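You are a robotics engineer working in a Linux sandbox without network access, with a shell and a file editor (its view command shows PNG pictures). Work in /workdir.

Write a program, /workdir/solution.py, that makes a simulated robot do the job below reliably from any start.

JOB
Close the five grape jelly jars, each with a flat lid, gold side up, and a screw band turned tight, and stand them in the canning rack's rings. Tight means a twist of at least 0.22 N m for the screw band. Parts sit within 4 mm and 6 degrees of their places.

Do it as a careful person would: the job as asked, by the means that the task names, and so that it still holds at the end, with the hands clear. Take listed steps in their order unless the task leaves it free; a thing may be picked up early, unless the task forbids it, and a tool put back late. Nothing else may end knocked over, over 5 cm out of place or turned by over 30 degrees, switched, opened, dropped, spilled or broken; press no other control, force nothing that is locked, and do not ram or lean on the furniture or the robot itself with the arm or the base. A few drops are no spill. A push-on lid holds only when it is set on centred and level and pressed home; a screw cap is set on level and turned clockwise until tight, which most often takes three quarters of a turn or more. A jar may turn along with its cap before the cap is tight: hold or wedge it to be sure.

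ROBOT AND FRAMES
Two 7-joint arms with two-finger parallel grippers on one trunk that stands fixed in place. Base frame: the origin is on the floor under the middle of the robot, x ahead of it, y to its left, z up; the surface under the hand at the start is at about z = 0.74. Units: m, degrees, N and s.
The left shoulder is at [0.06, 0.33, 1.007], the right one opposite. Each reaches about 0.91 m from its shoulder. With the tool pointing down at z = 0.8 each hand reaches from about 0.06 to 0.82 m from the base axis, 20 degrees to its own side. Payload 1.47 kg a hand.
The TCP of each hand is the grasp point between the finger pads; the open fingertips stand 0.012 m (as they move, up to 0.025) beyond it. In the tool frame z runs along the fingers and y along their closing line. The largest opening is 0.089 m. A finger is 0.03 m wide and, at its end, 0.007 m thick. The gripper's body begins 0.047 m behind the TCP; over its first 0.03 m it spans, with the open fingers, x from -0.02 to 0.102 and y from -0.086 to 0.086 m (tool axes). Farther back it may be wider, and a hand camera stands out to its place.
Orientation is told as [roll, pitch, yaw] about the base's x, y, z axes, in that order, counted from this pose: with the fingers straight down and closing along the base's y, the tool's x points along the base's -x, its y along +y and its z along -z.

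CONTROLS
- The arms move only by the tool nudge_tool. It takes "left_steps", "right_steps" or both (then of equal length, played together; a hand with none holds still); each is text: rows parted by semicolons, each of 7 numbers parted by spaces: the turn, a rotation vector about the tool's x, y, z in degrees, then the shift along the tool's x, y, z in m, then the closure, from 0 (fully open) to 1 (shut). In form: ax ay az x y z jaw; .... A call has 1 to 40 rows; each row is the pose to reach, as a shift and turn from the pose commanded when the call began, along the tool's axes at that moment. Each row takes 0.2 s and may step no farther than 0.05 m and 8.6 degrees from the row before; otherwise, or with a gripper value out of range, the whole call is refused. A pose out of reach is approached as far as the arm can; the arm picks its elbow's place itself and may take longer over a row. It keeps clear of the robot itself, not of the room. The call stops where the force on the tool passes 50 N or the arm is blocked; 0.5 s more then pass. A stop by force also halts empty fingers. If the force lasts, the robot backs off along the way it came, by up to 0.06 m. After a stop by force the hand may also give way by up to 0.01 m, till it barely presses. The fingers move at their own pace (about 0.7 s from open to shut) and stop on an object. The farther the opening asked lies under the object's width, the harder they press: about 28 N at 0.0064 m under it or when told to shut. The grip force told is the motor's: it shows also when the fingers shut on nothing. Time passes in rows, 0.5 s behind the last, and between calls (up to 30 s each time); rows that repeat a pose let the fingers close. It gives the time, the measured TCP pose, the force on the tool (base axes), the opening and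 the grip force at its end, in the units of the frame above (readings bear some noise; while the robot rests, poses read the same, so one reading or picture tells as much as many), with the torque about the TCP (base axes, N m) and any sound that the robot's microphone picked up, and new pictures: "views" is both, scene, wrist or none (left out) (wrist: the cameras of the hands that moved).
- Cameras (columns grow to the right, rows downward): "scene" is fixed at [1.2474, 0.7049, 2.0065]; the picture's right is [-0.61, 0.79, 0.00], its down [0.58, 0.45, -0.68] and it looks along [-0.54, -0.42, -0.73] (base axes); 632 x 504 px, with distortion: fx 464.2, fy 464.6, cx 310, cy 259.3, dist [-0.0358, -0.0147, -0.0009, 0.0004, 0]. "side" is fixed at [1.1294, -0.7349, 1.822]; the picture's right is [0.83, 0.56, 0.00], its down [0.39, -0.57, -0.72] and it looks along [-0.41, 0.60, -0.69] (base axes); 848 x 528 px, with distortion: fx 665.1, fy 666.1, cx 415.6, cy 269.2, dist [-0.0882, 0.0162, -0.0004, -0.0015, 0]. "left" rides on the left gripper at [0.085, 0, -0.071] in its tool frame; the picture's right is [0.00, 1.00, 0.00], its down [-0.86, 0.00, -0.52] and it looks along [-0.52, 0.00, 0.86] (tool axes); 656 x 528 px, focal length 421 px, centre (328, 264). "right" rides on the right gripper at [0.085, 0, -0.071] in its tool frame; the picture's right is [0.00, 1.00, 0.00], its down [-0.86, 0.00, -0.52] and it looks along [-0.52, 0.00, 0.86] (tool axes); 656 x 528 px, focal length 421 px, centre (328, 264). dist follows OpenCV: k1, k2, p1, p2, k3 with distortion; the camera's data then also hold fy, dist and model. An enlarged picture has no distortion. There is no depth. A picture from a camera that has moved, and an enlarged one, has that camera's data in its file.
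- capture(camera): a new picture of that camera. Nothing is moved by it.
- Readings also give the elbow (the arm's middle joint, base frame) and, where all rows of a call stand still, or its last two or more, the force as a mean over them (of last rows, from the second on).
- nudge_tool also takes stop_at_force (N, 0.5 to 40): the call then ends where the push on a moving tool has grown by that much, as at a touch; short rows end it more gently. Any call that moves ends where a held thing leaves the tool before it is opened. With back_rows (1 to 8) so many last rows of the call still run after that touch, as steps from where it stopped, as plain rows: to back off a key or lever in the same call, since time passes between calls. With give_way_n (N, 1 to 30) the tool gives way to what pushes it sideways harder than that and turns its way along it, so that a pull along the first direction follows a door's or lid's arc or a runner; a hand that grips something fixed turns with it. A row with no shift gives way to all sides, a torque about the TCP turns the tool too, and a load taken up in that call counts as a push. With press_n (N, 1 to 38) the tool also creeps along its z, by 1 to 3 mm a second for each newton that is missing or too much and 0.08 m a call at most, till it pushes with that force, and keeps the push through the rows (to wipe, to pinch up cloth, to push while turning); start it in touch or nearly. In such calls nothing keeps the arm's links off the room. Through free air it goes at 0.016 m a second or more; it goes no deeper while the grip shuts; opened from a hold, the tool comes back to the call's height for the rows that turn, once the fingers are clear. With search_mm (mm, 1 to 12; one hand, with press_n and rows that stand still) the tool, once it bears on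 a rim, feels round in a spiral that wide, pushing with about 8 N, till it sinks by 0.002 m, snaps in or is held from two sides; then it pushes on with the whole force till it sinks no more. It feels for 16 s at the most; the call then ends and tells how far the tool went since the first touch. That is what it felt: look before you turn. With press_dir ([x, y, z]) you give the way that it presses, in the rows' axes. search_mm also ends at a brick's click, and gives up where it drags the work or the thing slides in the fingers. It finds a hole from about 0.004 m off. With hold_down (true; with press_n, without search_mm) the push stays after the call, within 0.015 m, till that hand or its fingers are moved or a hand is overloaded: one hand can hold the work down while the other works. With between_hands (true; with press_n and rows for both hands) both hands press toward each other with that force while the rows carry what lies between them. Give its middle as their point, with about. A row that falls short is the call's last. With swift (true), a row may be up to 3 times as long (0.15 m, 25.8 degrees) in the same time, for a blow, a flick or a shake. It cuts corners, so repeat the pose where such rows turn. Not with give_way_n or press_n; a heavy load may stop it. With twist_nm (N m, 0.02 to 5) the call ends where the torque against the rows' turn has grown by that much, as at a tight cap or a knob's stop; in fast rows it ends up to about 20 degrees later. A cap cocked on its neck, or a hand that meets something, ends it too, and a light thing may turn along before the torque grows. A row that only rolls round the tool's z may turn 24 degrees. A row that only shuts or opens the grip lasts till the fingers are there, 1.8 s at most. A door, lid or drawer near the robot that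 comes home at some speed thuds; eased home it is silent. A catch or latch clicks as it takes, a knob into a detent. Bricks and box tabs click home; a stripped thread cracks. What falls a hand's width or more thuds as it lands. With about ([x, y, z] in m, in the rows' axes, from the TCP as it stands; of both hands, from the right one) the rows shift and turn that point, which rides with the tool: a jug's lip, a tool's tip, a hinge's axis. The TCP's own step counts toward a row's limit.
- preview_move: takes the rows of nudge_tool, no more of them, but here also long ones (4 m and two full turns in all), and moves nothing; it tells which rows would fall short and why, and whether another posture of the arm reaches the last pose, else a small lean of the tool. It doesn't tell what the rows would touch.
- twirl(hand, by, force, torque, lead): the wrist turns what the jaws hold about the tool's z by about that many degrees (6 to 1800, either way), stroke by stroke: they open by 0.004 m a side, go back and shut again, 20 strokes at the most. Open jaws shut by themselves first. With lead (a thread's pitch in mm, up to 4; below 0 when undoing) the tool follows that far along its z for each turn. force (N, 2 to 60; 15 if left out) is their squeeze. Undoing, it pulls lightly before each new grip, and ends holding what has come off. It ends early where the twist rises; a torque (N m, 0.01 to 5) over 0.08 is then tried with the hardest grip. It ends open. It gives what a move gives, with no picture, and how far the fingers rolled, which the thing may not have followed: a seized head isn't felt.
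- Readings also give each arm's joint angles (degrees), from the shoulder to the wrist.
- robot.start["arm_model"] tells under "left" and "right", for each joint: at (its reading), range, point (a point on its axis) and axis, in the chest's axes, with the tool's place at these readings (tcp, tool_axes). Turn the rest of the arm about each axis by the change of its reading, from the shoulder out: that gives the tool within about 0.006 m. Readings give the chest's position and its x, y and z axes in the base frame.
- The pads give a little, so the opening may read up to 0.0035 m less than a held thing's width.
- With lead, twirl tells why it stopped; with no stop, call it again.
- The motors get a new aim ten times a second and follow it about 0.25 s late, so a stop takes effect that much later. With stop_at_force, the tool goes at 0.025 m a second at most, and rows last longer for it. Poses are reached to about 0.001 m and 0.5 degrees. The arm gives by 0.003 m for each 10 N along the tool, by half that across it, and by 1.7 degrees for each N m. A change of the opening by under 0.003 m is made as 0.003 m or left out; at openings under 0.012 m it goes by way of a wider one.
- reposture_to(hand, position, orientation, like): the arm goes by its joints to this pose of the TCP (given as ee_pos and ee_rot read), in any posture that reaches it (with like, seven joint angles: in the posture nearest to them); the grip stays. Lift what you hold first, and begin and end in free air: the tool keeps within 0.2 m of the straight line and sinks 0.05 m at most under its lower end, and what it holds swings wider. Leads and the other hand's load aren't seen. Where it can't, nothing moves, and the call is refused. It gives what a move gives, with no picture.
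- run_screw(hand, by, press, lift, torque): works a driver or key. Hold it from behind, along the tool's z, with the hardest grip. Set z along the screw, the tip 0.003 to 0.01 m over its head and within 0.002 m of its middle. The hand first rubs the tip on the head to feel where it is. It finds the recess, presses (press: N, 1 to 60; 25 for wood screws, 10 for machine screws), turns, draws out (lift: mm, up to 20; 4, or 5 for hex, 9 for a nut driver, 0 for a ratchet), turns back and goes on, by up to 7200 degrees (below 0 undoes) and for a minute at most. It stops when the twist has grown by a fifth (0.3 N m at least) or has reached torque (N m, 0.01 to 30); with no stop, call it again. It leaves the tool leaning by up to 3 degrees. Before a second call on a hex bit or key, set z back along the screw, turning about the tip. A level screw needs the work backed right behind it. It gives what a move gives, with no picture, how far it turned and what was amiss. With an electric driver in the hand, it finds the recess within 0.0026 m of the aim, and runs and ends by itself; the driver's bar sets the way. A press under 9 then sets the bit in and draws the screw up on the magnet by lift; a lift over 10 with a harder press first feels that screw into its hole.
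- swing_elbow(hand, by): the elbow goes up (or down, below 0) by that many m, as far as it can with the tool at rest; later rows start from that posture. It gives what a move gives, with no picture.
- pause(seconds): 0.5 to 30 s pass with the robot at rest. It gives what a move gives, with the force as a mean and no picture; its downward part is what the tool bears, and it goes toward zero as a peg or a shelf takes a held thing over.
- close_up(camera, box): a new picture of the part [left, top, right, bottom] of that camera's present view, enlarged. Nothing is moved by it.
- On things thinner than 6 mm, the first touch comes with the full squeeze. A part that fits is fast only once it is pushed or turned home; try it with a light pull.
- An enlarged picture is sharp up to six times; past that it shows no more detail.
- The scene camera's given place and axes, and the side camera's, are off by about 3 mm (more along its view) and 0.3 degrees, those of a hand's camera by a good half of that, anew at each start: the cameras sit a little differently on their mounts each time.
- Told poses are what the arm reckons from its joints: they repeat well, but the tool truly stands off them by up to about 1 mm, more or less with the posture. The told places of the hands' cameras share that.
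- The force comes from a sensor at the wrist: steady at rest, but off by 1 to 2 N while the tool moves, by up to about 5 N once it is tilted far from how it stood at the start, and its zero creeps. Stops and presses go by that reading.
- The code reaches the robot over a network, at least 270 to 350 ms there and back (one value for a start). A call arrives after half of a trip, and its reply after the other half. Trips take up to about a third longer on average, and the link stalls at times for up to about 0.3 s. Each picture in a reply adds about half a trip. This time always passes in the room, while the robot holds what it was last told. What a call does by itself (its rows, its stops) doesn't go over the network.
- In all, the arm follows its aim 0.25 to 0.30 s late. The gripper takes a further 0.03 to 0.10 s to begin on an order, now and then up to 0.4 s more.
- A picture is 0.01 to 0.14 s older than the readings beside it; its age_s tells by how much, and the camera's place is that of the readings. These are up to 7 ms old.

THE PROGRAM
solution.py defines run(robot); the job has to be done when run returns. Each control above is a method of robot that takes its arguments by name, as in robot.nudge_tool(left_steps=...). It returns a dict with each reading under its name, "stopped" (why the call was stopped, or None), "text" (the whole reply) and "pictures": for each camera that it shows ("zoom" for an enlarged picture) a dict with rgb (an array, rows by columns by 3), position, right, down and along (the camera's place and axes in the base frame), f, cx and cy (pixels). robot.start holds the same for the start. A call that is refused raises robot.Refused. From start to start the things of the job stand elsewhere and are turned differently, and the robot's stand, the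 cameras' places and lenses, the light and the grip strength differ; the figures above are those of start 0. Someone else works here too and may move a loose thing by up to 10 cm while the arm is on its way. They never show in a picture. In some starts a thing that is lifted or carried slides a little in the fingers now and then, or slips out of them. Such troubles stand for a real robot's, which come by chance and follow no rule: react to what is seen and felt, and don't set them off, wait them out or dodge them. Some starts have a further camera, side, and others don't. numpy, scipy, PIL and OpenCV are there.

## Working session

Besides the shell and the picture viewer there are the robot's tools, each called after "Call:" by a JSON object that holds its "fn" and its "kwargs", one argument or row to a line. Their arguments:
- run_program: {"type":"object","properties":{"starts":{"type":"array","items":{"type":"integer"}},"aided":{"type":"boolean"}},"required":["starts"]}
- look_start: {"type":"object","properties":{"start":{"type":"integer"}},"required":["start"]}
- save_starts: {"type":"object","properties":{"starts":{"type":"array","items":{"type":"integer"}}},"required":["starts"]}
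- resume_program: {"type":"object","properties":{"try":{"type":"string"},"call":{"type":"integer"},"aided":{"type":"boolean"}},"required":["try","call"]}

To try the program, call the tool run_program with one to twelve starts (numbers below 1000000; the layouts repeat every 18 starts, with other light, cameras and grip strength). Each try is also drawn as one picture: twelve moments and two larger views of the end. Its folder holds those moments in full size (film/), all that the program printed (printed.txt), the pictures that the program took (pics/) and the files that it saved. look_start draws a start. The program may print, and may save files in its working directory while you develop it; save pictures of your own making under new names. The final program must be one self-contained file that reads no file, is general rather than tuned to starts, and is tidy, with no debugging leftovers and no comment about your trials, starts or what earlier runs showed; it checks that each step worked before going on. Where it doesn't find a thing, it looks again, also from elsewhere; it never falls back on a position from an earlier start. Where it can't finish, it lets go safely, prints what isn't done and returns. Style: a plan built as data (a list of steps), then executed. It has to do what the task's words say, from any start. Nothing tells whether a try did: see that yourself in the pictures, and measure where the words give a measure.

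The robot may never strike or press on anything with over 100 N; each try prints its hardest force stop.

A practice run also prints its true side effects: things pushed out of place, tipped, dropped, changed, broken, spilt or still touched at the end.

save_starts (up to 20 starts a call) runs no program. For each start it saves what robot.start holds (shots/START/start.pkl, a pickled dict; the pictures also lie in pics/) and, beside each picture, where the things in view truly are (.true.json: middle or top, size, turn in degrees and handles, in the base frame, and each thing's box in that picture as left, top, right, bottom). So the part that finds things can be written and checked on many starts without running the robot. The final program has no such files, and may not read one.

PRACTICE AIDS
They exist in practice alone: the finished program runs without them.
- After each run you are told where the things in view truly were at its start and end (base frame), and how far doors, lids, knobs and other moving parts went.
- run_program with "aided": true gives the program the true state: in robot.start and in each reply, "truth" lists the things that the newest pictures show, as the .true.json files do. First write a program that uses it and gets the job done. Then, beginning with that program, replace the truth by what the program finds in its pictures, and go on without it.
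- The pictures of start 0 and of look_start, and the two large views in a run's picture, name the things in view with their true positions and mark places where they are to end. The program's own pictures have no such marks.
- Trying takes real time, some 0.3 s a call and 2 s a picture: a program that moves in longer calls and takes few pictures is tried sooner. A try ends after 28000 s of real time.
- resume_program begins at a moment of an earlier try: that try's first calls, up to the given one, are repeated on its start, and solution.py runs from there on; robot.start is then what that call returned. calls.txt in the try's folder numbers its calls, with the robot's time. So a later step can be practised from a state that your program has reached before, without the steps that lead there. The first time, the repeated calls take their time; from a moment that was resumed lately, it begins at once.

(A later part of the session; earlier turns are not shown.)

```bash
cd /workdir && sed -n 1,340p src/e_job.py
```

```text
# ------------------------------------------------------------------------------- the workbench

JAR_COUNT = 5
LID_SEAT = 0.002
BAND_SEAT = 0.0105
TIGHT_SEAT = 0.004
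NO_JAR, JAR_OPEN, LID_ON, LID_CENTRED, BAND_ON, BAND_TIGHT, RACKED = range(7)

Kind = namedtuple('Kind', 'name shape spot used_at viewpoints')
PART_VIEWPOINTS = ((0.54, -0.14), (0.56, 0.0), (0.5, -0.28), (0.66, -0.12), (0.46, 0.1))
JAR_VIEWPOINTS = ((0.58, 0.43), (0.52, 0.3), (0.68, 0.52), (0.48, 0.55), (0.5, 0.1))
JARS = Kind('jar', JAR, spot_jars, JAR_OPEN, JAR_VIEWPOINTS)
LIDS = Kind('lid', LID, spot_lids, LID_ON, PART_VIEWPOINTS)
BANDS = Kind('band', BAND, spot_bands, BAND_ON, PART_VIEWPOINTS)


class Bench:
    """What is known about the table, and the ways to look at things on it and to handle them."""

    def __init__(self, robot):
        self.left, self.right = Hand(robot, 'left'), Hand(robot, 'right')
        self.loose = {JARS: [], LIDS: [], BANDS: []}
        self.homes = {}
        self.spurned = []
        self.rack = None
        self.filled = []
        self.place = None
        self.jar = None
        self.stage = NO_JAR

    def jar_tops(self):
        """The tops of the jars in the rack and of the jar at work."""
        tops = [self.rack.ring(index) + CLOSED_JAR.height * UP for index in self.filled]
        return tops + ([self.jar.top + BAND_SEAT * UP] if self.jar else [])

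    def posts(self, without=None):
        """All that is known to stand on the table, as rows of x, y, top and radius."""
        posts = [(*top, 0.034) for top in self.jar_tops()]
        for kind, parts in self.loose.items():
            posts += [(*(part.top + 0.003 * UP), kind.shape.radius + 0.001) for part in parts]
        if without is not None:
            posts = [post for post in posts if apart(post, without) > 0.025]
        if self.rack:
            posts += [(*(self.rack.centre + 0.033 * UP), Rack.RADIUS + 0.001)]
            posts += [(*point, 0.012) for point in self.rack.handles()]
        return np.array(posts).reshape(-1, 4)

    def balls(self, hand):
        """What blocks this hand's view: its fingers, its load and the jars."""
        tops = self.jar_tops() + [jar.top for jar in self.loose[JARS]]
        jars = [(*(top - depth * UP), 0.036) for top in tops for depth in (0.015, 0.045, 0.075)]
        return np.r_[hand.balls(), np.reshape(jars, (-1, 4))]

    # Finding and measuring

    def survey(self, hand, *kinds):
        """Looks down from one place after another until all loose parts of these kinds show."""
        found = {kind: [] for kind in kinds}
        in_the_way = np.reshape([(*top, 0.02) for top in self.jar_tops()], (-1, 4))
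        for x, y in kinds[0].viewpoints:
            view = hand.look_down(x, y, 1.17)
            for kind, parts in found.items():
                for part in kind.spot(view):
                    beyond = part.top + 0.03 * unit(part.top - view.origin)
                    if (in_sight(view, beyond[None], in_the_way)[0]
                            and all(apart(part.top, other.top) > 0.04 for other in parts)):
                        parts.append(part)
            if all(len(parts) + len(self.filled) + (self.stage >= kind.used_at) >= JAR_COUNT
                   for kind, parts in found.items()):
                break
        self.loose.update(found)

    def find_rack(self, hand):
        """Looks down on the rack from close by, and from higher up where it isn't seen there."""
        viewpoints = [(0.56, 0.14, 1.17), (0.6, 0.04, 1.12), (0.62, 0.24, 1.12)]
        if self.rack:
            viewpoints.insert(0, (*(self.rack.centre[:2] - [0.06, 0]), 0.99))
        for viewpoint in viewpoints:
            view = hand.look_down(*viewpoint)
            rack = fit_rack(view, self.rack, self.balls(hand)) if self.rack else None
            if rack is None or rack.score < RACK_SURE:
                rack = spot_rack(view, self.balls(hand))
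            if rack.score > RACK_FOUND:
                self.rack = rack.numbered_like(self.rack) if self.rack else rack
                return
        raise Trouble('the rack is not to be seen')

    def choose_work_place(self):
        """A bare spot in front of the rack where both hands have room."""
        for offset in ((-0.17, 0.0), (-0.2, 0.05), (-0.14, -0.05)):
            view = self.left.look_down(*(self.rack.centre[:2] + offset), 1.08)
            points, room = bare_table(view, self.rack)
            points, room = points[::4, ::4].reshape(-1, 3), room[::4, ::4].ravel()
            posts = self.posts()
            needed = np.where(posts[:, 2] > 0.82, 0.09, 0.05) + posts[:, 3]
            spare = (apart(points[:, None], posts) - needed).min(axis=1)
            fitting = ((room > 0.042) & (spare > -0.012) & (points[:, 0] < self.rack.centre[0])
                       & (apart(points, self.right.shoulder) < 0.69))
            merit = (np.minimum(room, 0.06) + np.minimum(spare, 0.01)
                     - 0.1 * np.abs(points[:, 0] - 0.46) - 0.05 * np.abs(points[:, 1] - 0.12))
            if fitting.any():
                return points[fitting][merit[fitting].argmax()]
        raise Trouble('there is no free place to work at')

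    def see_on_jar(self, hand, shape, seat, lean=17.0):
        """The place of a part that should lie this far over the work jar's rim, or None."""
        return hand.measure(shape, Fit(self.jar.top + seat * UP), lean)

    def note_jar(self, point):
        self.jar = Fit(at_height(point, self.jar.top[2]))

    # Taking and setting down

    def pick(self, hand, kind, near):
        """Takes the loose part of this kind that lies nearest to a point; tells the grasp."""
        parts = self.loose[kind]
        if not parts:
            raise Trouble(f'no {kind.name} is to be seen')
        guess = min(parts, key=lambda part: apart(part.top, near))
        grasp = self.fetch(hand, kind.shape, guess)
        parts[:] = [other for other in parts if other is not guess]
        return grasp

    def fetch(self, hand, shape, guess, tilts=GRASP_TILTS):
        """Looks closely at a part, grips it and lifts it a little; tells the grasp."""
        posts = self.posts(without=guess.top)
        grasp = plan_grasp(hand, shape, guess, posts, tilts, self.spurned)
        hand.opening = OPEN
        hand.travel(Pose(guess.top + 0.06 * UP, grasp.pose.axes))
        part = hand.measure(shape, guess)
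        if part is None:
            self.spurned.append(grasp.heading)
            raise Trouble('a part is not where it was seen')
        if angle_between(part.axis, UP) < 3:
            part = part._replace(axis=UP)
        grasp = plan_grasp(hand, shape, part, posts, tilts, self.spurned)
        self.spurned.append(grasp.heading)
        hand.take(shape, part, grasp.pose)
        self.homes[shape] = part
        return grasp

    def set_down(self, hand, part, heading):
        """Sets the load down so, with the hand in reach, clear of things and near a heading."""
        outline, posts = hand.outline(), self.posts(without=part.top)
        options = []
        for turn in range(-90, 91, 10):
            pose = hand.placing(part.top, hand.bearing(part.top) + turn, part.axis)
            if hand.reaches(pose):
                gap = clearance(pose.position + outline[:48] @ pose.axes.T, posts)
                swerve = abs(hand.bearing(part.top) + turn - heading) + abs(turn)
                options.append((0.003 * swerve - 100 * min(gap, 0.02), pose))
        if not options:
            raise Trouble(f'the {hand.name} hand cannot reach the place')
        pose = min(options, key=lambda option: option[0])[1]
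        hand.carry(shifted(pose, 0.03 * UP), posts)
        if hand.feel_toward(shifted(pose, 0.012 * UP), force=5):
            raise Trouble('something is in the way of setting a part down')
        if hand.lower(pose, past=0.012) is None:
            raise Trouble('a part did not come to rest')
        hand.let_go()
        hand.rise(0.08)

    def line_up(self, hand, under, seat):
        """Measures the load and the work jar's top from one pose; the pose that stacks them."""
        heading = hand.bearing(self.jar.top) + 45
        guess = Fit(self.jar.top + seat * UP)
        axes = hand.placing(guess.top, heading).axes
        hand.carry(Pose(guess.top - axes @ PAST_THE_LOAD, axes), self.posts())
        hand.measure_load()
        below = fit_part(hand.zoom(guess.top, 0.09), under, guess, lean=0)
        if below.score < under.least_score:
            raise Trouble('the jar is not to be seen as it was left')
        self.note_jar(below.top)
        return hand.placing(at_height(below.top, guess.top[2] + hand.load.shape.height), heading)


# --------------------------------------------------------------------------------------- job

THREAD_LEAD = 0.006
TIGHT_TWIST = 0.45
LEAST_TWIST = 0.3
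HOLD_HEADING = 12.0
STROKE = 104.0


class Job(Bench):
    """The steps of the job. Each ends with a check, and raises Trouble where that fails."""

    def get_ready(self):
        """Turns both hands so that their cameras look at the table from its far side."""
        for hand in (self.left, self.right):
            hand.fly(Pose(np.array([0.45, 0.4 * hand.side, 1.08]), tool_axes(0.0, 10)))

    def find_parts(self):
        self.survey(self.right, LIDS, BANDS)
        self.right.park()
        if not self.loose[BANDS]:
            raise Trouble('no band is to be seen')

    def find_jars_and_rack(self):
        self.survey(self.left, JARS)
        self.find_rack(self.left)
        self.left.park()

    def calibrate(self, hand):
        """Measures how a hand's camera sits, by looking at one band from several sides."""
        if not self.loose[BANDS]:
            self.find_parts()
        shoulders = np.array([self.left.shoulder, self.right.shoulder])
        band = min(self.loose[BANDS], key=lambda part: apart(part.top, shoulders).max())
        sightings = []
        for turn, tilt, distance in ((-90, 10, 0.11), (-90, -10, 0.13), (0, 0, 0.1), (0, 25, 0.1),
                                     (90, -10, 0.13), (90, 10, 0.11)):
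            axes = tool_axes(hand.bearing(band.top) + turn, tilt)
            hand.travel(Pose(band.top - distance * axes[:, 2], axes))
            view = hand.zoom(band.top, 0.1)
            fit = fit_part(view, BAND, band)
            if fit.score > BAND.least_score:
                sightings.append((view, fit))
                band = fit
        hand.park()
        if len(sightings) < 5:
            raise Trouble('the band did not show from all sides')
        mount, misfit = solve_mount(sightings)
        if misfit > 0.0015:
            raise Trouble('the views of the band do not agree')
        hand.mount = mount

    def bring_jar(self):
        """Stands the next open jar at the work place."""
        hand = self.left
        self.survey(hand, JARS)
        if self.place is None or all(apart(jar.top, self.place) > 0.1 for jar in self.loose[JARS]):
            self.place = self.choose_work_place()
        grasp = self.pick(hand, JARS, self.place)
        rim = Fit(self.place + JAR.height * UP)
        self.set_down(hand, rim, grasp.heading)
        jar = hand.measure(JAR, rim)
        if jar is None or abs(jar.top[2] - rim.top[2]) > 0.006:
            raise Trouble('the jar does not stand at the work place')
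        self.jar = Fit(at_height(jar.top, rim.top[2]))
        self.find_rack(hand)
        hand.park()

    def lay_lid(self):
        """Lays a lid on the work jar, from just over its rim."""
        hand = self.right
        self.survey(hand, LIDS, BANDS)
        self.pick(hand, LIDS, self.jar.top)
        pose = self.line_up(hand, JAR, 0.0)
        hand.move(shifted(pose, 0.018 * UP), step=0.015)
        hand.settle(shifted(pose, 0.011 * UP))
        hand.lower(pose, past=-0.003)
        hand.let_go()
        hand.rise(0.06)
        lid = self.see_on_jar(hand, LID, LID_SEAT)
        if lid is None or apart(lid.top, self.jar.top) > 0.008:
            raise Trouble('the lid does not lie on the jar')

    def centre_lid(self):
        """Brings the lid flush with the neck, by closing the fingers on both from two sides."""
        hand = self.right
        for turn in (-45, 45):
            axes = tool_axes(hand.bearing(self.jar.top) + turn)
            pose = Pose(self.jar.top + (TIP - 0.006) * UP, axes)
            hand.opening = 0.082
            hand.travel(shifted(pose, 0.02 * UP))
            if hand.feel_toward(pose, force=6):
                raise Trouble('the fingers came down on the jar')
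            hand.close_on(LID)
            hand.let_go()
        hand.rise(0.05)
        lid = self.see_on_jar(hand, LID, LID_SEAT)
        if lid is None or apart(lid.top, self.jar.top) > 0.005:
            raise Trouble('the lid does not lie on the jar')
        self.note_jar(lid.top)

    def set_band(self):
        """Sets a band level on the work jar's neck."""
        hand = self.right
        if not self.loose[BANDS]:
            self.survey(hand, LIDS, BANDS)
        self.pick(hand, BANDS, self.jar.top)
        depth = BAND.height + LID_SEAT - BAND_SEAT
        for _ in range(4):
            pose = self.line_up(hand, LID, LID_SEAT)
            hand.move(shifted(pose, 0.015 * UP), step=0.015)
            hand.settle(shifted(pose, 0.004 * UP))
            height = hand.lower(shifted(pose, -depth * UP), past=0.002, force=5)
            if height is None or height < 0.004:
                break
            hand.move(shifted(hand.pose, 0.02 * UP), step=0.005)
        else:
            raise Trouble('the band does not go over the lid')
        hand.let_go()
        hand.rise(0.06)
        band = self.see_on_jar(hand, CLOSED_JAR, BAND_SEAT)
        if band is None or not self.seated(band):
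            raise Trouble('the band does not sit on the neck')
        self.note_jar(band.top)

    def seated(self, band):
        return band.top[2] < self.jar.top[2] + BAND_SEAT + 0.004 and angle_between(band.axis, UP) < 4

    def tighten_band(self):
        """Screws the band tight with the left hand while the right hand holds the jar."""
        hand = self.left
        self.hold_jar()
        hand.opening = 2 * BAND.radius + 0.011
        hand.travel(Pose(self.jar.top + 0.07 * UP, tool_axes(HOLD_HEADING)))
        band = self.see_on_jar(hand, CLOSED_JAR, 0.008)
        if band is None:
            raise Trouble('the band is not to be seen on the jar')
        twist = self.screw_down(hand, band)
        hand.rise(0.06)
        tight = self.see_on_jar(hand, CLOSED_JAR, TIGHT_SEAT)
        hand.park()
        self.release_jar()
        if twist < LEAST_TWIST:
            raise Trouble('the band did not come tight')
        if tight is None or tight.top[2] > self.jar.top[2] + TIGHT_SEAT + 0.004:
            raise Trouble('the band is tight but not down on the jar')

    def hold_jar(self):
        """Takes hold of the work jar from the side, low enough to leave the band free."""
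        hand = self.right
        axes = tool_axes(HOLD_HEADING, 83)
        pose = Pose(self.jar.top - 0.041 * UP - 0.008 * axes[:, 2], axes)
        before = shifted(pose, -0.08 * axes[:, 2])
        hand.opening = OPEN
        hand.fly(Pose(np.array([0.45, -0.1, 1.0]), tool_axes(20.0)))
        hand.reposture(shifted(before, [0, -0.08, 0.17]), SIDE_POSTURE)
        hand.move(before, step=0.03)
        guess = Fit(self.jar.top + BAND_SEAT * UP)
        band = fit_part(hand.zoom(guess.top, 0.1), CLOSED_JAR, guess, lean=7)
        if band.score < 0.42 or apart(band.top, guess.top) > 0.006:
            raise Trouble('the jar is not to be seen as it was left')
        if hand.feel_toward(pose, force=8):
```

```bash
cd /workdir && sed -n 341,800p src/e_job.py
```

```text
            raise Trouble('the fingers met something on their way round the jar')
        hand.close_on(JAR)

    def screw_down(self, hand, band):
        """Turns the band stroke by stroke until it is tight; tells the twist that was reached."""
        start = Pose(band.top + 0.003 * UP, tool_axes(HOLD_HEADING + STROKE / 2))
        hand.move(shifted(start, 0.03 * UP), step=0.02)
        if hand.feel_toward(start, force=6):
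            raise Trouble('the fingers came down on the band')
        turned = twist = 0.0
        while twist < 0.2 and turned < 900:
            hand.move(shifted(start, -min(turned / 360, 1.2) * THREAD_LEAD * UP))
            rest = hand.reading('torque')[2]
            hand.close_on(BAND)
            stopped = hand.roll(STROKE, 6.5, THREAD_LEAD, twist_nm=0.25)
            stroke = turn_between(start, hand.pose)
            turned += max(stroke, 30)
            twist = hand.reading('torque')[2] - rest
            for _ in range(8 if stopped or twist > 0.15 else 0):
                if twist >= TIGHT_TWIST:
                    break
                hand.roll(1.9, 1.0, 0.0)
                twist = max(twist, hand.reading('torque')[2] - rest)
            hand.let_go()
            if twist < 0.2:
                hand.roll(-stroke, 22.0, 0.0)
        return twist

    def release_jar(self):
        """Lets go of the work jar and takes the holding hand back up."""
        hand = self.right
        hand.grip(OPEN)
        if hand.pose.position[2] < 0.9:
            back = shifted(hand.pose, -0.08 * hand.pose.axes[:, 2])
            hand.move(back, step=0.02)
            hand.move(shifted(back, [0, -0.08, 0.17]))
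        hand.reposture(Pose(np.array([0.43, -0.3, 1.02]), tool_axes(10.0)), TOP_POSTURE)

    def rack_jar(self):
        """Stands the closed jar in the free ring that is farthest from the work place."""
        hand = self.left
        self.find_rack(hand)
        free = [index for index in range(JAR_COUNT) if index not in self.filled]
        index = max(free, key=lambda k: apart(self.rack.ring(k), self.place))
        top = self.rack.ring(index) + CLOSED_JAR.height * UP
        aim = plan_grasp(hand, CLOSED_JAR, Fit(top), self.posts(without=self.jar.top))
        jar = self.jar._replace(top=self.jar.top + TIGHT_SEAT * self.jar.axis)
        self.fetch(hand, CLOSED_JAR, jar, tilts=[aim.tilt])
        over = hand.placing(top + (Rack.RING_HEIGHT + 0.012) * UP, aim.heading)
        hand.carry(over, self.posts(without=self.jar.top))
        for offset in ((0, 0, 0), *(0.0025 * toward(np.arange(0, 360, 90.0)))):
            rack = fit_rack(hand.look(), self.rack, self.balls(hand))
            if rack.score < RACK_FOUND:
                raise Trouble('the rack is not where it was seen')
            self.rack = rack
            hand.measure_load()
            top = self.rack.ring(index) + CLOSED_JAR.height * UP
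            pose = hand.placing(top + offset, aim.heading)
            hand.settle(shifted(pose, (Rack.RING_HEIGHT + 0.004) * UP))
            height = hand.lower(pose, past=0.008)
            if height is not None and height < 0.008:
                break
            hand.move(shifted(pose, (Rack.RING_HEIGHT + 0.012) * UP), step=0.005)
        else:
            raise Trouble('the jar does not go down into its ring')
        hand.let_go()
        hand.rise(0.06)
        jar = hand.measure(CLOSED_JAR, Fit(top))
        if jar is None or self.ring_of(jar) != index:
            raise Trouble('the jar does not stand in its ring')
        self.filled.append(index)
        self.jar = None

    def ring_of(self, jar):
        """The ring in which a closed jar stands, or None."""
        for index in range(JAR_COUNT):
            miss = jar.top - self.rack.ring(index) - CLOSED_JAR.height * UP
            if np.linalg.norm(miss) < 0.007 and angle_between(jar.axis, UP) < 3:
                return index
        return None

    def check_rack(self):
        """Makes sure from above that a closed jar stands in each ring; a stray one is due again."""
        rings = np.array([self.rack.ring(index) for index in range(JAR_COUNT)])
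        empty, strays = set(self.filled), []
        for offset in ((-0.085, 0.0), (-0.14, 0.06), (-0.05, -0.06)):
            for jar in spot_covered_jars(self.left.look_down(*(self.rack.centre[:2] + offset), 1.12)):
                empty -= set(np.flatnonzero(apart(rings, jar.top) < 0.01))
                strays += [jar] if apart(rings, jar.top).min() > 0.02 else []
            if not empty:
                return
        if strays:
            self.filled.remove(empty.pop())
            self.jar, self.stage = Fit(strays[0].top - TIGHT_SEAT * UP), BAND_TIGHT
        raise Trouble('not all jars show in the rack')

    def clear_hands(self):
        """Puts back what a hand still holds, and takes both hands up and aside."""
        for hand in (self.left, self.right):
            if hand.load:
                self.put_back(hand)
            hand.let_go()
            if hand.sideways:
                self.release_jar()
            hand.park()

    # After a setback

    def put_back(self, hand):
        """Takes a load back to where it lay, or failing that sets it down where the hand is."""
        try:
            home = self.homes[hand.load.shape]
            self.set_down(hand, home, hand.bearing(home.top))
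        except Trouble:
            if hand.load:
                hand.feel_toward(Pose(at_height(hand.pose.position, TABLE_Z), hand.pose.axes), 3)

    def recover(self):
        """Frees the hands, and finds out anew where things are and how far the work jar is."""
        self.clear_hands()
        self.loose[LIDS], self.loose[BANDS] = [], []
        if self.rack:
            self.find_rack(self.left)
            self.left.park()
        if self.jar is None:
            return
        shape, part = self.find_work_jar(self.left)
        self.left.park()
        if shape is CLOSED_JAR and self.stage == BAND_TIGHT:
            self.jar = Fit(part.top - TIGHT_SEAT * part.axis, part.axis)
            if self.ring_of(part) is not None:
                self.filled.append(self.ring_of(part))
                self.jar, self.stage = None, NO_JAR
        elif shape is CLOSED_JAR:
            self.note_jar(part.top)
            self.stage = BAND_ON
            if not self.seated(part) or apart(part.top, self.place) > 0.015:
                self.take_band_off(part)
        elif shape is LIDDED_JAR:
            self.note_jar(part.top)
            self.stage = LID_ON
            if apart(part.top, self.place) > 0.015:
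                self.return_jar(part)
        else:
            self.jar, self.stage = None, NO_JAR

    def find_work_jar(self, hand):
        """What the top of the work jar looks like now, and its place; for an open one, nothing."""
        found = self.recognise(hand, self.jar.top)
        if found:
            return found
        racked = [self.rack.ring(index) for index in self.filled]
        for offset in ((-0.05, 0.0), (0.08, 0.03), (-0.02, -0.12), (-0.02, 0.14)):
            view = hand.look_down(*(self.place[:2] + offset), 1.17)
            for jar in spot_covered_jars(view):
                if all(apart(jar.top, ring) > 0.02 for ring in racked):
                    found = found or self.recognise(hand, jar.top - BAND_SEAT / 2 * UP)
            if found:
                return found
        if self.stage == BAND_TIGHT:
            raise Trouble('the closed jar is not to be seen standing')
        return JAR, None

    def recognise(self, hand, rim):
        """The shape and the place of the top of a jar with its rim about there, or None."""
        hand.opening = OPEN
        hand.travel(Pose(rim + 0.075 * UP, tool_axes(hand.bearing(rim), 10)))
        view = hand.zoom(rim, 0.11)
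        band = fit_part(view, CLOSED_JAR, Fit(rim + BAND_SEAT * UP), lean=30)
        if band.score > CLOSED_JAR.least_score:
            return CLOSED_JAR, band
        fits = [(shape, fit_part(view, shape, Fit(rim), lean=30)) for shape in (LIDDED_JAR, JAR)]
        shape, fit = max(fits, key=lambda pair: pair[1].score - pair[0].least_score)
        return (shape, fit) if fit.score > shape.least_score + 0.05 else None

    def take_band_off(self, band):
        """Lays the loose band of the work jar back where it came from."""
        home = self.homes[BAND]
        self.fetch(self.right, BAND, band)
        self.homes[BAND] = home
        self.right.rise(0.01)
        self.put_back(self.right)
        self.stage = LID_ON
        self.recover()

    def return_jar(self, lid):
        """Brings the work jar with its lid back to the work place."""
        self.jar = Fit(lid.top)
        grasp = self.fetch(self.left, LIDDED_JAR, lid)
        self.jar = Fit(self.place + JAR.height * UP)
        self.set_down(self.left, Fit(self.place + LIDDED_JAR.height * UP), grasp.heading)
        self.recover()


# -------------------------------------------------------------------------------------- plan

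TRIES = 6

Step = namedtuple('Step', 'title action jar stage', defaults=(None, None))


def make_plan(job):
    """The steps in their order; those on a jar name the stage that they bring it to."""
    plan = [Step('get ready', job.get_ready),
            Step('find the lids and bands', job.find_parts),
            Step('find the jars and the rack', job.find_jars_and_rack),
            Step('calibrate the right camera', lambda: job.calibrate(job.right)),
            Step('calibrate the left camera', lambda: job.calibrate(job.left))]
    for jar in range(1, JAR_COUNT + 1):
        plan += [Step(f'bring jar {jar} to the work place', job.bring_jar, jar, JAR_OPEN),
                 Step(f'lay a lid on jar {jar}', job.lay_lid, jar, LID_ON),
                 Step(f'centre the lid of jar {jar}', job.centre_lid, jar, LID_CENTRED),
                 Step(f'set a band on jar {jar}', job.set_band, jar, BAND_ON),
                 Step(f'tighten the band of jar {jar}', job.tighten_band, jar, BAND_TIGHT),
                 Step(f'stand jar {jar} in the rack', job.rack_jar, jar, RACKED)]
    return plan + [Step('check the rack', job.check_rack),
                   Step('take the hands clear', job.clear_hands)]


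def run(robot):
    job = Job(robot)
    plan = make_plan(job)
    finished, setbacks, upset = set(), Counter(), False

    def still_to_do():
        reached = (len(job.filled) + 1, job.stage)
        return [step for step in plan
                if ((step.jar, step.stage) > reached if step.jar else step.title not in finished)]

    while (steps := still_to_do()) and setbacks[steps[0].title] < TRIES:
        step = steps[0]
        try:
            if upset:
                job.recover()
                upset = False
                continue
            step.action()
            finished.add(step.title)
            job.stage = (step.stage or NO_JAR) % RACKED
            job.spurned = []
        except (Trouble, robot.Refused) as trouble:
            print(f'Setback at "{step.title}": {trouble}')
            setbacks[step.title] += 1
            upset = True
    if steps:
        try:
            job.clear_hands()
        except (Trouble, robot.Refused) as trouble:
            print(f'The hands could not be taken clear: {trouble}')
        print('Not done:', '; '.join(step.title for step in steps))
    else:
        print('All five jars are closed tight and stand in the rack.')
```

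```bash
cd /workdir && cat faults.py f1.py dev.py build.sh; cat c.sh tr.sh; ls; ls runs | tail -30
```

```text
# ======== development: fault injection (not part of the final program) ========
_KEYS = [0.4866, 0.4639, 0.4433, 0.3935, 0.4794, 0.4288, 0.4596, 0.4352, 0.4233, 0.4927, 0.4144, 0.4381, 0.5192, 0.3736, 0.4674, 0.4415, 0.3678, 0.4445]
_F = {'armed': None}
def _truth(job, tag):
    job.left.robot.capture(camera='scene')
    _log('   TRUTH', tag, [(t['name'][-4:], t['centre'], t['tilt']) for t in _S['last'] if t['tilt'] > 2 or t['centre'][2] < 0.755 or t['centre'][0] < 0.56 and abs(t['centre'][1] - 0.12) < 0.13])
def _keep(job, f):
    homes, sp, jar = dict(job.homes), list(job.spurned), job.jar
    f(); job.homes, job.spurned, job.jar = homes, sp, jar
    _truth(job, 'after fault')
def move_jar(shape, d):
    def f(job):
        def g():
            seat = {JAR: 0, LIDDED_JAR: LID_SEAT, CLOSED_JAR: TIGHT_SEAT}[shape]
            job.right.park()
            top = job.jar.top + seat * UP
            gr = job.fetch(job.left, shape, Fit(top)); job.jar = None
            job.set_down(job.left, Fit(top + [*d, 0]), gr.heading); job.left.park()
        _keep(job, g)
    return f
def slide_jar(d):
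    def f(job):
        def g():
            job.hold_jar(); h = job.right
            h.move(shifted(h.pose, [0, 0, 0.003])); h.move(shifted(h.pose, [*d, 0]), step=0.01); h.move(shifted(h.pose, [0, 0, -0.003])); job.release_jar()
        _keep(job, g)
    return f
def move_lids(*zs):
    def f(job):
        def g():
            h = job.right; job.survey(h, LIDS, BANDS)
            lids = sorted(job.loose[LIDS], key=lambda p: apart(p.top, job.jar.top))
            far = max(p.top[0] for p in lids); low = min(p.top[1] for p in lids)
            for lid, z in zip(lids, zs):
                gr = job.fetch(h, LID, lid); job.loose[LIDS] = [p for p in job.loose[LIDS] if p is not lid]
                to = np.array([*z[0](lid.top, far, low), z[1]]); job.set_down(h, Fit(to), gr.heading)
                _F.setdefault('want', []).append(to)
        _keep(job, g)
    return f
def arm(**k):
    def f(job): _F['armed'] = k
    return f
_pick = Bench.pick
def _pk(s, hand, kind, near):
    if kind is LIDS and _F.get('want'):
        near = _F['want'][0]
        g = _pick(s, hand, kind, near); _F['want'].pop(0); return g
    return _pick(s, hand, kind, near)
Bench.pick = _pk
_carry, _take, _lower, _fetch = Hand.carry, Hand.take, Hand.lower, Bench.fetch
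def _cy(h, goal, posts):
    a = _F['armed']
    if a and 'drop' in a and h.load and h.load.shape is a['drop']:
        _F['armed'] = None
        poses = plan_carry(h, goal, posts); n = int(len(poses) * a['share'])
        if n: h.move(*poses[:n], step=0.025)
        _log('   FAULT drop from', h.held().top.round(3)); op = h.opening
        h.grip(float(h.reading('width')) + 0.012); h.robot.pause(seconds=1.5); h.opening = op; _truth(_F['job'], 'after drop')
    return _carry(h, goal, posts)
def _tk(h, shape, part, pose):
    a = _F['armed']
    if a and 'slide' in a and shape is a['slide']:
        _F['armed'] = None; _log('   FAULT slide', a['by'], a['turn'])
        R = Rotation.from_rotvec(np.radians(a['turn']) * pose.axes[:, 1]).as_matrix(); d = pose.axes @ a['by']
        part = Fit(pose.position + d + R @ (part.top - pose.position), R @ part.axis); pose = Pose(pose.position + d, R @ pose.axes)
    return _take(h, shape, part, pose)
def _lw(h, pose, past, force=3.0):
    a = _F['armed']
    if a and 'miss' in a and h.load and h.load.shape is a['miss']:
        _F['armed'] = None; _log('   FAULT miss'); pose = shifted(pose, a['by']); h.move(shifted(h.pose, a['by']))
        if a.get('blind'): _lower(h, pose, past, force); return 0.0
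    return _lower(h, pose, past, force)
def _ft(s, hand, shape, guess, tilts=GRASP_TILTS):
    a = _F['armed']
    if a and 'rack' in a and shape is CLOSED_JAR:
        _F['armed'] = None; _log('   FAULT rack'); hand.grip(0.0); c = s.rack.centre + 0.01 * toward(s.rack.heading)
        hand.travel(Pose(c + 0.09 * UP, tool_axes(0.0))); hand.move(Pose(c + 0.05 * UP, tool_axes(0.0)), step=0.005)
        hand.move(shifted(hand.pose, a['rack']), step=0.005); hand.rise(0.08); hand.grip(OPEN); _truth(s, 'after push'); _log([t for t in _S['last'] if 'rack' in t['name']][0]['centre'])
    return _fetch(s, hand, shape, guess, tilts)
Hand.carry, Hand.take, Hand.lower, Bench.fetch = _cy, _tk, _lw, _ft
def _make_plan2(job, inner=make_plan):
    _F['job'] = job
    start = int(np.argmin(np.abs(np.array(_KEYS) - job.left.reading('ee_pos')[0])))
    faults = dict(FAULTS[start]); _log('faults for', start, list(faults))
    def wrap(st):
        def act():
            f = faults.pop((st.jar, st.title.split()[0]), None)
            if f: _log('== FAULT before', st.title, 'call', _S['n']); f(job)
            return st.action()
        return st._replace(action=act)
    last = max(k[0] for k in FAULTS[start])
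    return [wrap(s) for s in inner(job) if (s.jar or 0) <= last and (s.title != 'check the rack' or last == 5)]
make_plan = _make_plan2
FAULTS = {
 0: {(1,'lay'): arm(drop=LID, share=0.0), (2,'lay'): arm(drop=LID, share=0.5)},
 1: {(1,'set'): arm(drop=BAND, share=0.0), (2,'set'): arm(drop=BAND, share=0.5)},
 2: {(1,'lay'): move_jar(JAR, (0.0, 0.06)), (2,'set'): move_jar(LIDDED_JAR, (0.005, 0.07))},
 3: {(1,'tighten'): slide_jar((0.0, 0.05)), (2,'stand'): move_jar(CLOSED_JAR, (0.01, 0.06))},
 5: {(1,'stand'): arm(rack=[0.06, 0.0, 0]), (2,'stand'): arm(drop=CLOSED_JAR, share=0.0)},
 6: {(1,'lay'): move_lids((lambda p, far, low: (far, p[1] + 0.03), 0.752), (lambda p, far, low: (0.62, low - 0.11), 0.744)), (2,'set'): arm(slide=BAND, by=[0.006,0,0], turn=10)},
 8: {(1,'bring'): arm(drop=JAR, share=0.5), (2,'stand'): arm(drop=CLOSED_JAR, share=0.6)},
 9: {(1,'lay'): arm(slide=LID, by=[0,0,0.005], turn=0), (1,'bring'): arm(slide=JAR, by=[0.005,0,-0.005], turn=10), (2,'lay'): arm(slide=LID, by=[0.004,0,0], turn=-10), (2,'stand'): arm(slide=CLOSED_JAR, by=[0.005,0,-0.004], turn=10)},
 10: {(1,'lay'): arm(miss=LID, by=np.array([0.006,0.003,0])), (2,'set'): arm(miss=BAND, by=np.array([0.003,0.002,0]), blind=1)},
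 13: {(1,'lay'): arm(drop=LID, share=0.95), (2,'set'): arm(drop=BAND, share=0.95)},
 14: {(1,'centre'): move_jar(LIDDED_JAR, (0.0, 0.025)), (2,'tighten'): slide_jar((0.0, 0.011))},
 16: {(1,'stand'): arm(drop=CLOSED_JAR, share=1.0), (2,'lay'): arm(miss=LID, by=np.array([0.0,0.014,0]))},
}


# ======== development logging (not part of the final program) ========
import time as _time, pickle as _pickle, traceback as _tb
np.set_printoptions(legacy='1.25', suppress=True, linewidth=220)
_S = {'truth': {}, 'n': 0, 'log': open('log.txt', 'w'), 'last': None, 'clock': 0}
def _log(*a): print(*a, file=_S['log'], flush=True)
class _Proxy:
    def __init__(s, r): s._r = r; s.start = r.start; s.Refused = r.Refused; s._note(r.start)
    def _note(s, rep):
        if rep.get('truth'):
            _S['last'] = rep['truth']
    def __getattr__(s, name):
        f = getattr(s._r, name)
        def call(**kw):
            _S['n'] += 1
            t0 = _time.time()
            try: rep = f(**kw); _S['tc'] = _S.get('tc', 0) + _time.time() - t0
            except s._r.Refused as e:
                _log(_S['n'], name, 'REFUSED', e); raise
            s._note(rep)
            h = kw.get('hand') or ('left' if 'left_steps' in kw else 'right' if 'right_steps' in kw else None)
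            if h and h + '_ee_pos' in rep:
                ex = {k: v for k, v in rep.items() if 'joints allow' not in k and not k.startswith(('left_', 'right_', 'chest')) and k not in ('text', 'pictures', 'truth', 'clock') and v is not None}
                opt = {k: v for k, v in kw.items() if k in ('stop_at_force', 'twist_nm', 'press_n')}
                _S['clock'] = rep['clock']
                _log(_S['n'], name[:5], h[0], len(kw.get(h + '_steps', '').split(';')), opt or '', 't', rep['clock'], *[str(rep.get(h + '_' + k)).replace(' ', '') for k in ('ee_pos', 'ee_rot', 'wrist_force')], 'tz', rep[h + '_torque'][2], 'w', rep[h + '_width'], rep[h + '_grip_force'], str([round(a) for a in rep[h + '_joint angles']]).replace(' ', ''), 'r%.0f' % (_time.time() - t0), {k[-12:]: str(v)[:110] for k, v in ex.items()} or '')
            return rep
        return call
_fit_part, _fit_rack, _solve_mount, _run, _make_plan = fit_part, fit_rack, solve_mount, run, make_plan
def _near(name, p):
    T = [t for t in (_S['last'] or []) if name in t['name']]
    return min(T, key=lambda t: np.linalg.norm(np.array(t['centre']) - p)) if T else None
def fit_part(view, shape, guess, lean=17.0):
    f = _fit_part(view, shape, guess, lean)
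    name = 'jar' if shape is JAR else 'lid' if shape in (LID, LIDDED_JAR) else 'band'
    h = {'jar': .048, 'lid': .002, 'band': .0085}[name]; c = f.top - h * f.axis; t = _near(name, c)
    _log('   fit' if lean else '   lvl', _S['n'], name, f.top.round(4), 'tilt', angle_between(f.axis, UP).round(1), 'score', round(float(f.score), 2), 'moved', ((f.top - guess.top) * 1e3).round(1), *(('ERR', ((c - t['centre']) * 1e3).round(1), t['tilt']) if t else ()))
    im = view.rgb.astype(np.uint8).copy(); T = swing(UP, f.axis); P, _ = shape.outline((view.origin - f.top) @ T)
    for p in view.project(f.top + P @ T.T): cv2.circle(im, tuple(int(v) for v in np.rint(np.clip(p, -999, 1999) * 16)), 20, (255, 0, 0), -1, cv2.LINE_AA, 4)
    cv2.putText(im, '%d %s %.2f' % (_S['n'], name, f.score), (5, 50), 0, 1, (0, 255, 255), 2)
    cv2.imwrite('fit_%04d.jpg' % _S['n'], im[..., ::-1])
    return f
def fit_rack(view, guess, balls, evidence=None):
    r = _fit_rack(view, guess, balls, evidence)
    if evidence is None:
        t = _near('rack', r.centre)
        _log('   rack', _S['n'], r.centre.round(4), round(float(r.heading), 1), 'score', round(float(r.score), 2), 'moved', ((r.centre - guess.centre) * 1e3).round(1), *(('ERR', ((r.centre - at_height(t['centre'], .74)) * 1e3).round(1), round(float((r.heading - t['yaw'] + 90) % 360 - 180), 1)) if t else ()))
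        im = view.rgb.astype(np.uint8).copy(); P = r.wires()[0]
        for p in view.project(P[in_sight(view, P, balls)]): cv2.circle(im, tuple(int(v) for v in np.rint(p * 16)), 14, (255, 0, 0), -1, cv2.LINE_AA, 4)
        cv2.putText(im, '%d rack %.2f' % (_S['n'], r.score), (5, 30), 0, 1, (0, 0, 255), 2)
        cv2.imwrite('fit_%04d.jpg' % _S['n'], im[..., ::-1])
    return r
def solve_mount(s):
    m, e = _solve_mount(s); _log('   mount', (m[:3] * 1e3).round(1), np.degrees(m[3:]).round(2), 'misfit', round(e * 1e3, 2)); return m, e
_Trouble_init = Trouble.__init__
def _tinit(s, *a): _log('!!!! TROUBLE', _S['n'], *a); _Trouble_init(s, *a)
Trouble.__init__ = _tinit
_survey = Bench.survey
def _sv(s, hand, *k):
    _survey(s, hand, *k); _log('   survey', _S['n'], *[(x.name, [tuple((p.top[:2] * 1e3).round().astype(int)) for p in s.loose[x]]) for x in k])
Bench.survey = _sv
_rec = Job.recover
def _rc(s):
    _log('== RECOVER call', _S['n'], 'stage', s.stage); _rec(s); _log('   recovered stage', s.stage, s.jar)
Job.recover = _rc
def make_plan(job):
    def wrap(st):
        def act():
            _log('==', st.title, 'call', _S['n'], 'real', round(_time.time() - _S['t0']), 'in calls', round(_S.get('tc', 0))); return st.action()
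        return st._replace(action=act)
    return [wrap(s) for s in _make_plan(job)]
def run(robot):
    _S['t0'] = _time.time(); r = _Proxy(robot)
    try: _run(r)
    except Exception: _log(_tb.format_exc()); print(_tb.format_exc()[-600:])
    rep = r.capture(camera='scene')
    for t in rep.get('truth') or []: _log('END', t['name'], t['centre'], t['yaw'], t['tilt'])
    print('calls', _S['n'], 'clock', _S['clock'], 'real', round(_time.time() - _S['t0']))
#!/bin/bash
cd /workdir; cat src/*.py > final.py; cp final.py solution.py
[ "$1" = dev ] && cat dev.py >> solution.py
python3 -m py_compile solution.py && wc -l final.py
#!/bin/bash
sed -e 's/ r[0-9]* / /' -e "s/{'stop_at_force': /{F/" -e 's/ tz [-0-9.]*//' -e "s/'stopped': 'stopped in//" -e 's/ t [0-9.]* / /' | if [ "$2" = j ]; then cat; else sed -e 's/ \[[-0-9]*\(,[-0-9]*\)\{6\}\]//'; fi | cut -c1-${1:-170}
#!/bin/bash
# tr.sh rundir before after width : context of each trouble
grep -B${2:-8} -A${3:-3} TROUBLE runs/$1/log.txt | sed -e 's/ \[[-0-9,]*\] r[0-9]*//' -e "s/{'stop_at_force': /{F/" | cut -c1-${4:-220}
__pycache__
build.sh
c.sh
dev.py
ds.py
e1.py
e2.py
e3.py
e4.py
e5.py
e6.py
ed.py
exp_head.py
f1.py
faults.py
final.py
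geo.py
geo2.py
keep_v1.py
keep_v2.py
lg.sh
mont.py
mounts.pkl
pc.py
pics
rp.py
runs
shots
side.py
solution.py
src
st.py
start0
summ.py
t1.py
t10.py
t11.py
t2.py
t20.py
t21.py
t3.py
t30.py
t4.py
t5.py
t6.py
t7.py
t8.py
t9.py
tk.py
tr.sh
v
vt.py
x1.py
x2.py
016_start0
017_start0
018_start13
018_start6
018_start8
018_start9
019_start1
019_start10
019_start11
019_start12
019_start13
019_start15
019_start17
019_start2
019_start3
019_start4
019_start5
019_start7
020_start0
020_start1
020_start10
020_start13
020_start14
020_start16
020_start2
020_start3
020_start5
020_start6
020_start8
020_start9
```

```bash
cd /workdir && grep -n -E "^==|TROUBLE|FAULT|TRUTH" runs/020_start8/log.txt | cut -c1-260 | head -50; echo; grep -n -E "^==|TROUBLE|FAULT|TRUTH" runs/020_start10/log.txt | cut -c1-260 | head -40
```

```text
2:== get ready call 0 real 0 in calls 0
5:== find the lids and bands call 2 real 8 in calls 8
9:== find the jars and the rack call 5 real 17 in calls 16
14:== calibrate the right camera call 10 real 39 in calls 28
30:== calibrate the left camera call 24 real 94 in calls 69
46:== FAULT before bring jar 1 to the work place call 38
47:== bring jar 1 to the work place call 38 real 144 in calls 110
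58:   FAULT drop from [0.458 0.249 0.858]
60:   TRUTH after drop [(' jar', [0.458, 0.245, 0.795], 4)]
63:!!!! TROUBLE 54 something is in the way of setting a part down
64:== RECOVER call 54 stage 0
67:!!!! TROUBLE 56 something slipped in the left hand
78:== bring jar 1 to the work place call 65 real 223 in calls 187
87:!!!! TROUBLE 75 the fingers came down on something
88:== RECOVER call 75 stage 0
98:== bring jar 1 to the work place call 83 real 264 in calls 228
106:!!!! TROUBLE 91 the fingers came down on something
107:== RECOVER call 91 stage 0
117:== bring jar 1 to the work place call 99 real 300 in calls 263
138:== lay a lid on jar 1 call 120 real 356 in calls 318
159:== centre the lid of jar 1 call 140 real 420 in calls 379
170:== set a band on jar 1 call 150 real 450 in calls 408
186:== tighten the band of jar 1 call 165 real 505 in calls 458
227:== stand jar 1 in the rack call 205 real 772 in calls 719
245:== bring jar 2 to the work place call 222 real 844 in calls 783
268:== lay a lid on jar 2 call 245 real 899 in calls 836
288:== centre the lid of jar 2 call 264 real 960 in calls 893
299:== set a band on jar 2 call 274 real 985 in calls 918
318:== tighten the band of jar 2 call 292 real 1067 in calls 994
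360:== FAULT before stand jar 2 in the rack call 333
361:== stand jar 2 in the rack call 333 real 1328 in calls 1250
372:   FAULT drop from [0.557 0.1   0.886]
374:   TRUTH after drop [(' lid', [0.558, 0.1, 0.868], 0), (' jar', [0.558, 0.1, 0.82], 0), ('band', [0.558, 0.1, 0.863], 0)]
385:== take the hands clear call 356 real 1458 in calls 1376

2:== get ready call 0 real 0 in calls 0
5:== find the lids and bands call 2 real 10 in calls 10
9:== find the jars and the rack call 5 real 16 in calls 16
14:== calibrate the right camera call 10 real 33 in calls 29
30:== calibrate the left camera call 24 real 93 in calls 75
46:== bring jar 1 to the work place call 38 real 155 in calls 122
67:== FAULT before lay a lid on jar 1 call 59
68:== lay a lid on jar 1 call 59 real 213 in calls 179
84:   FAULT miss
90:== centre the lid of jar 1 call 79 real 287 in calls 251
101:== set a band on jar 1 call 89 real 331 in calls 295
120:!!!! TROUBLE 107 the band does not sit on the neck
121:== RECOVER call 107 stage 3
137:!!!! TROUBLE 121 the left hand did not reach its aim
138:== RECOVER call 121 stage 3
141:!!!! TROUBLE 123 the left hand did not reach its aim
142:== RECOVER call 123 stage 3
145:!!!! TROUBLE 125 the left hand did not reach its aim
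146:== RECOVER call 125 stage 3
149:!!!! TROUBLE 127 the left hand did not reach its aim
150:== RECOVER call 127 stage 3
153:!!!! TROUBLE 129 the left hand did not reach its aim
156:!!!! TROUBLE 131 the left hand did not reach its aim
```

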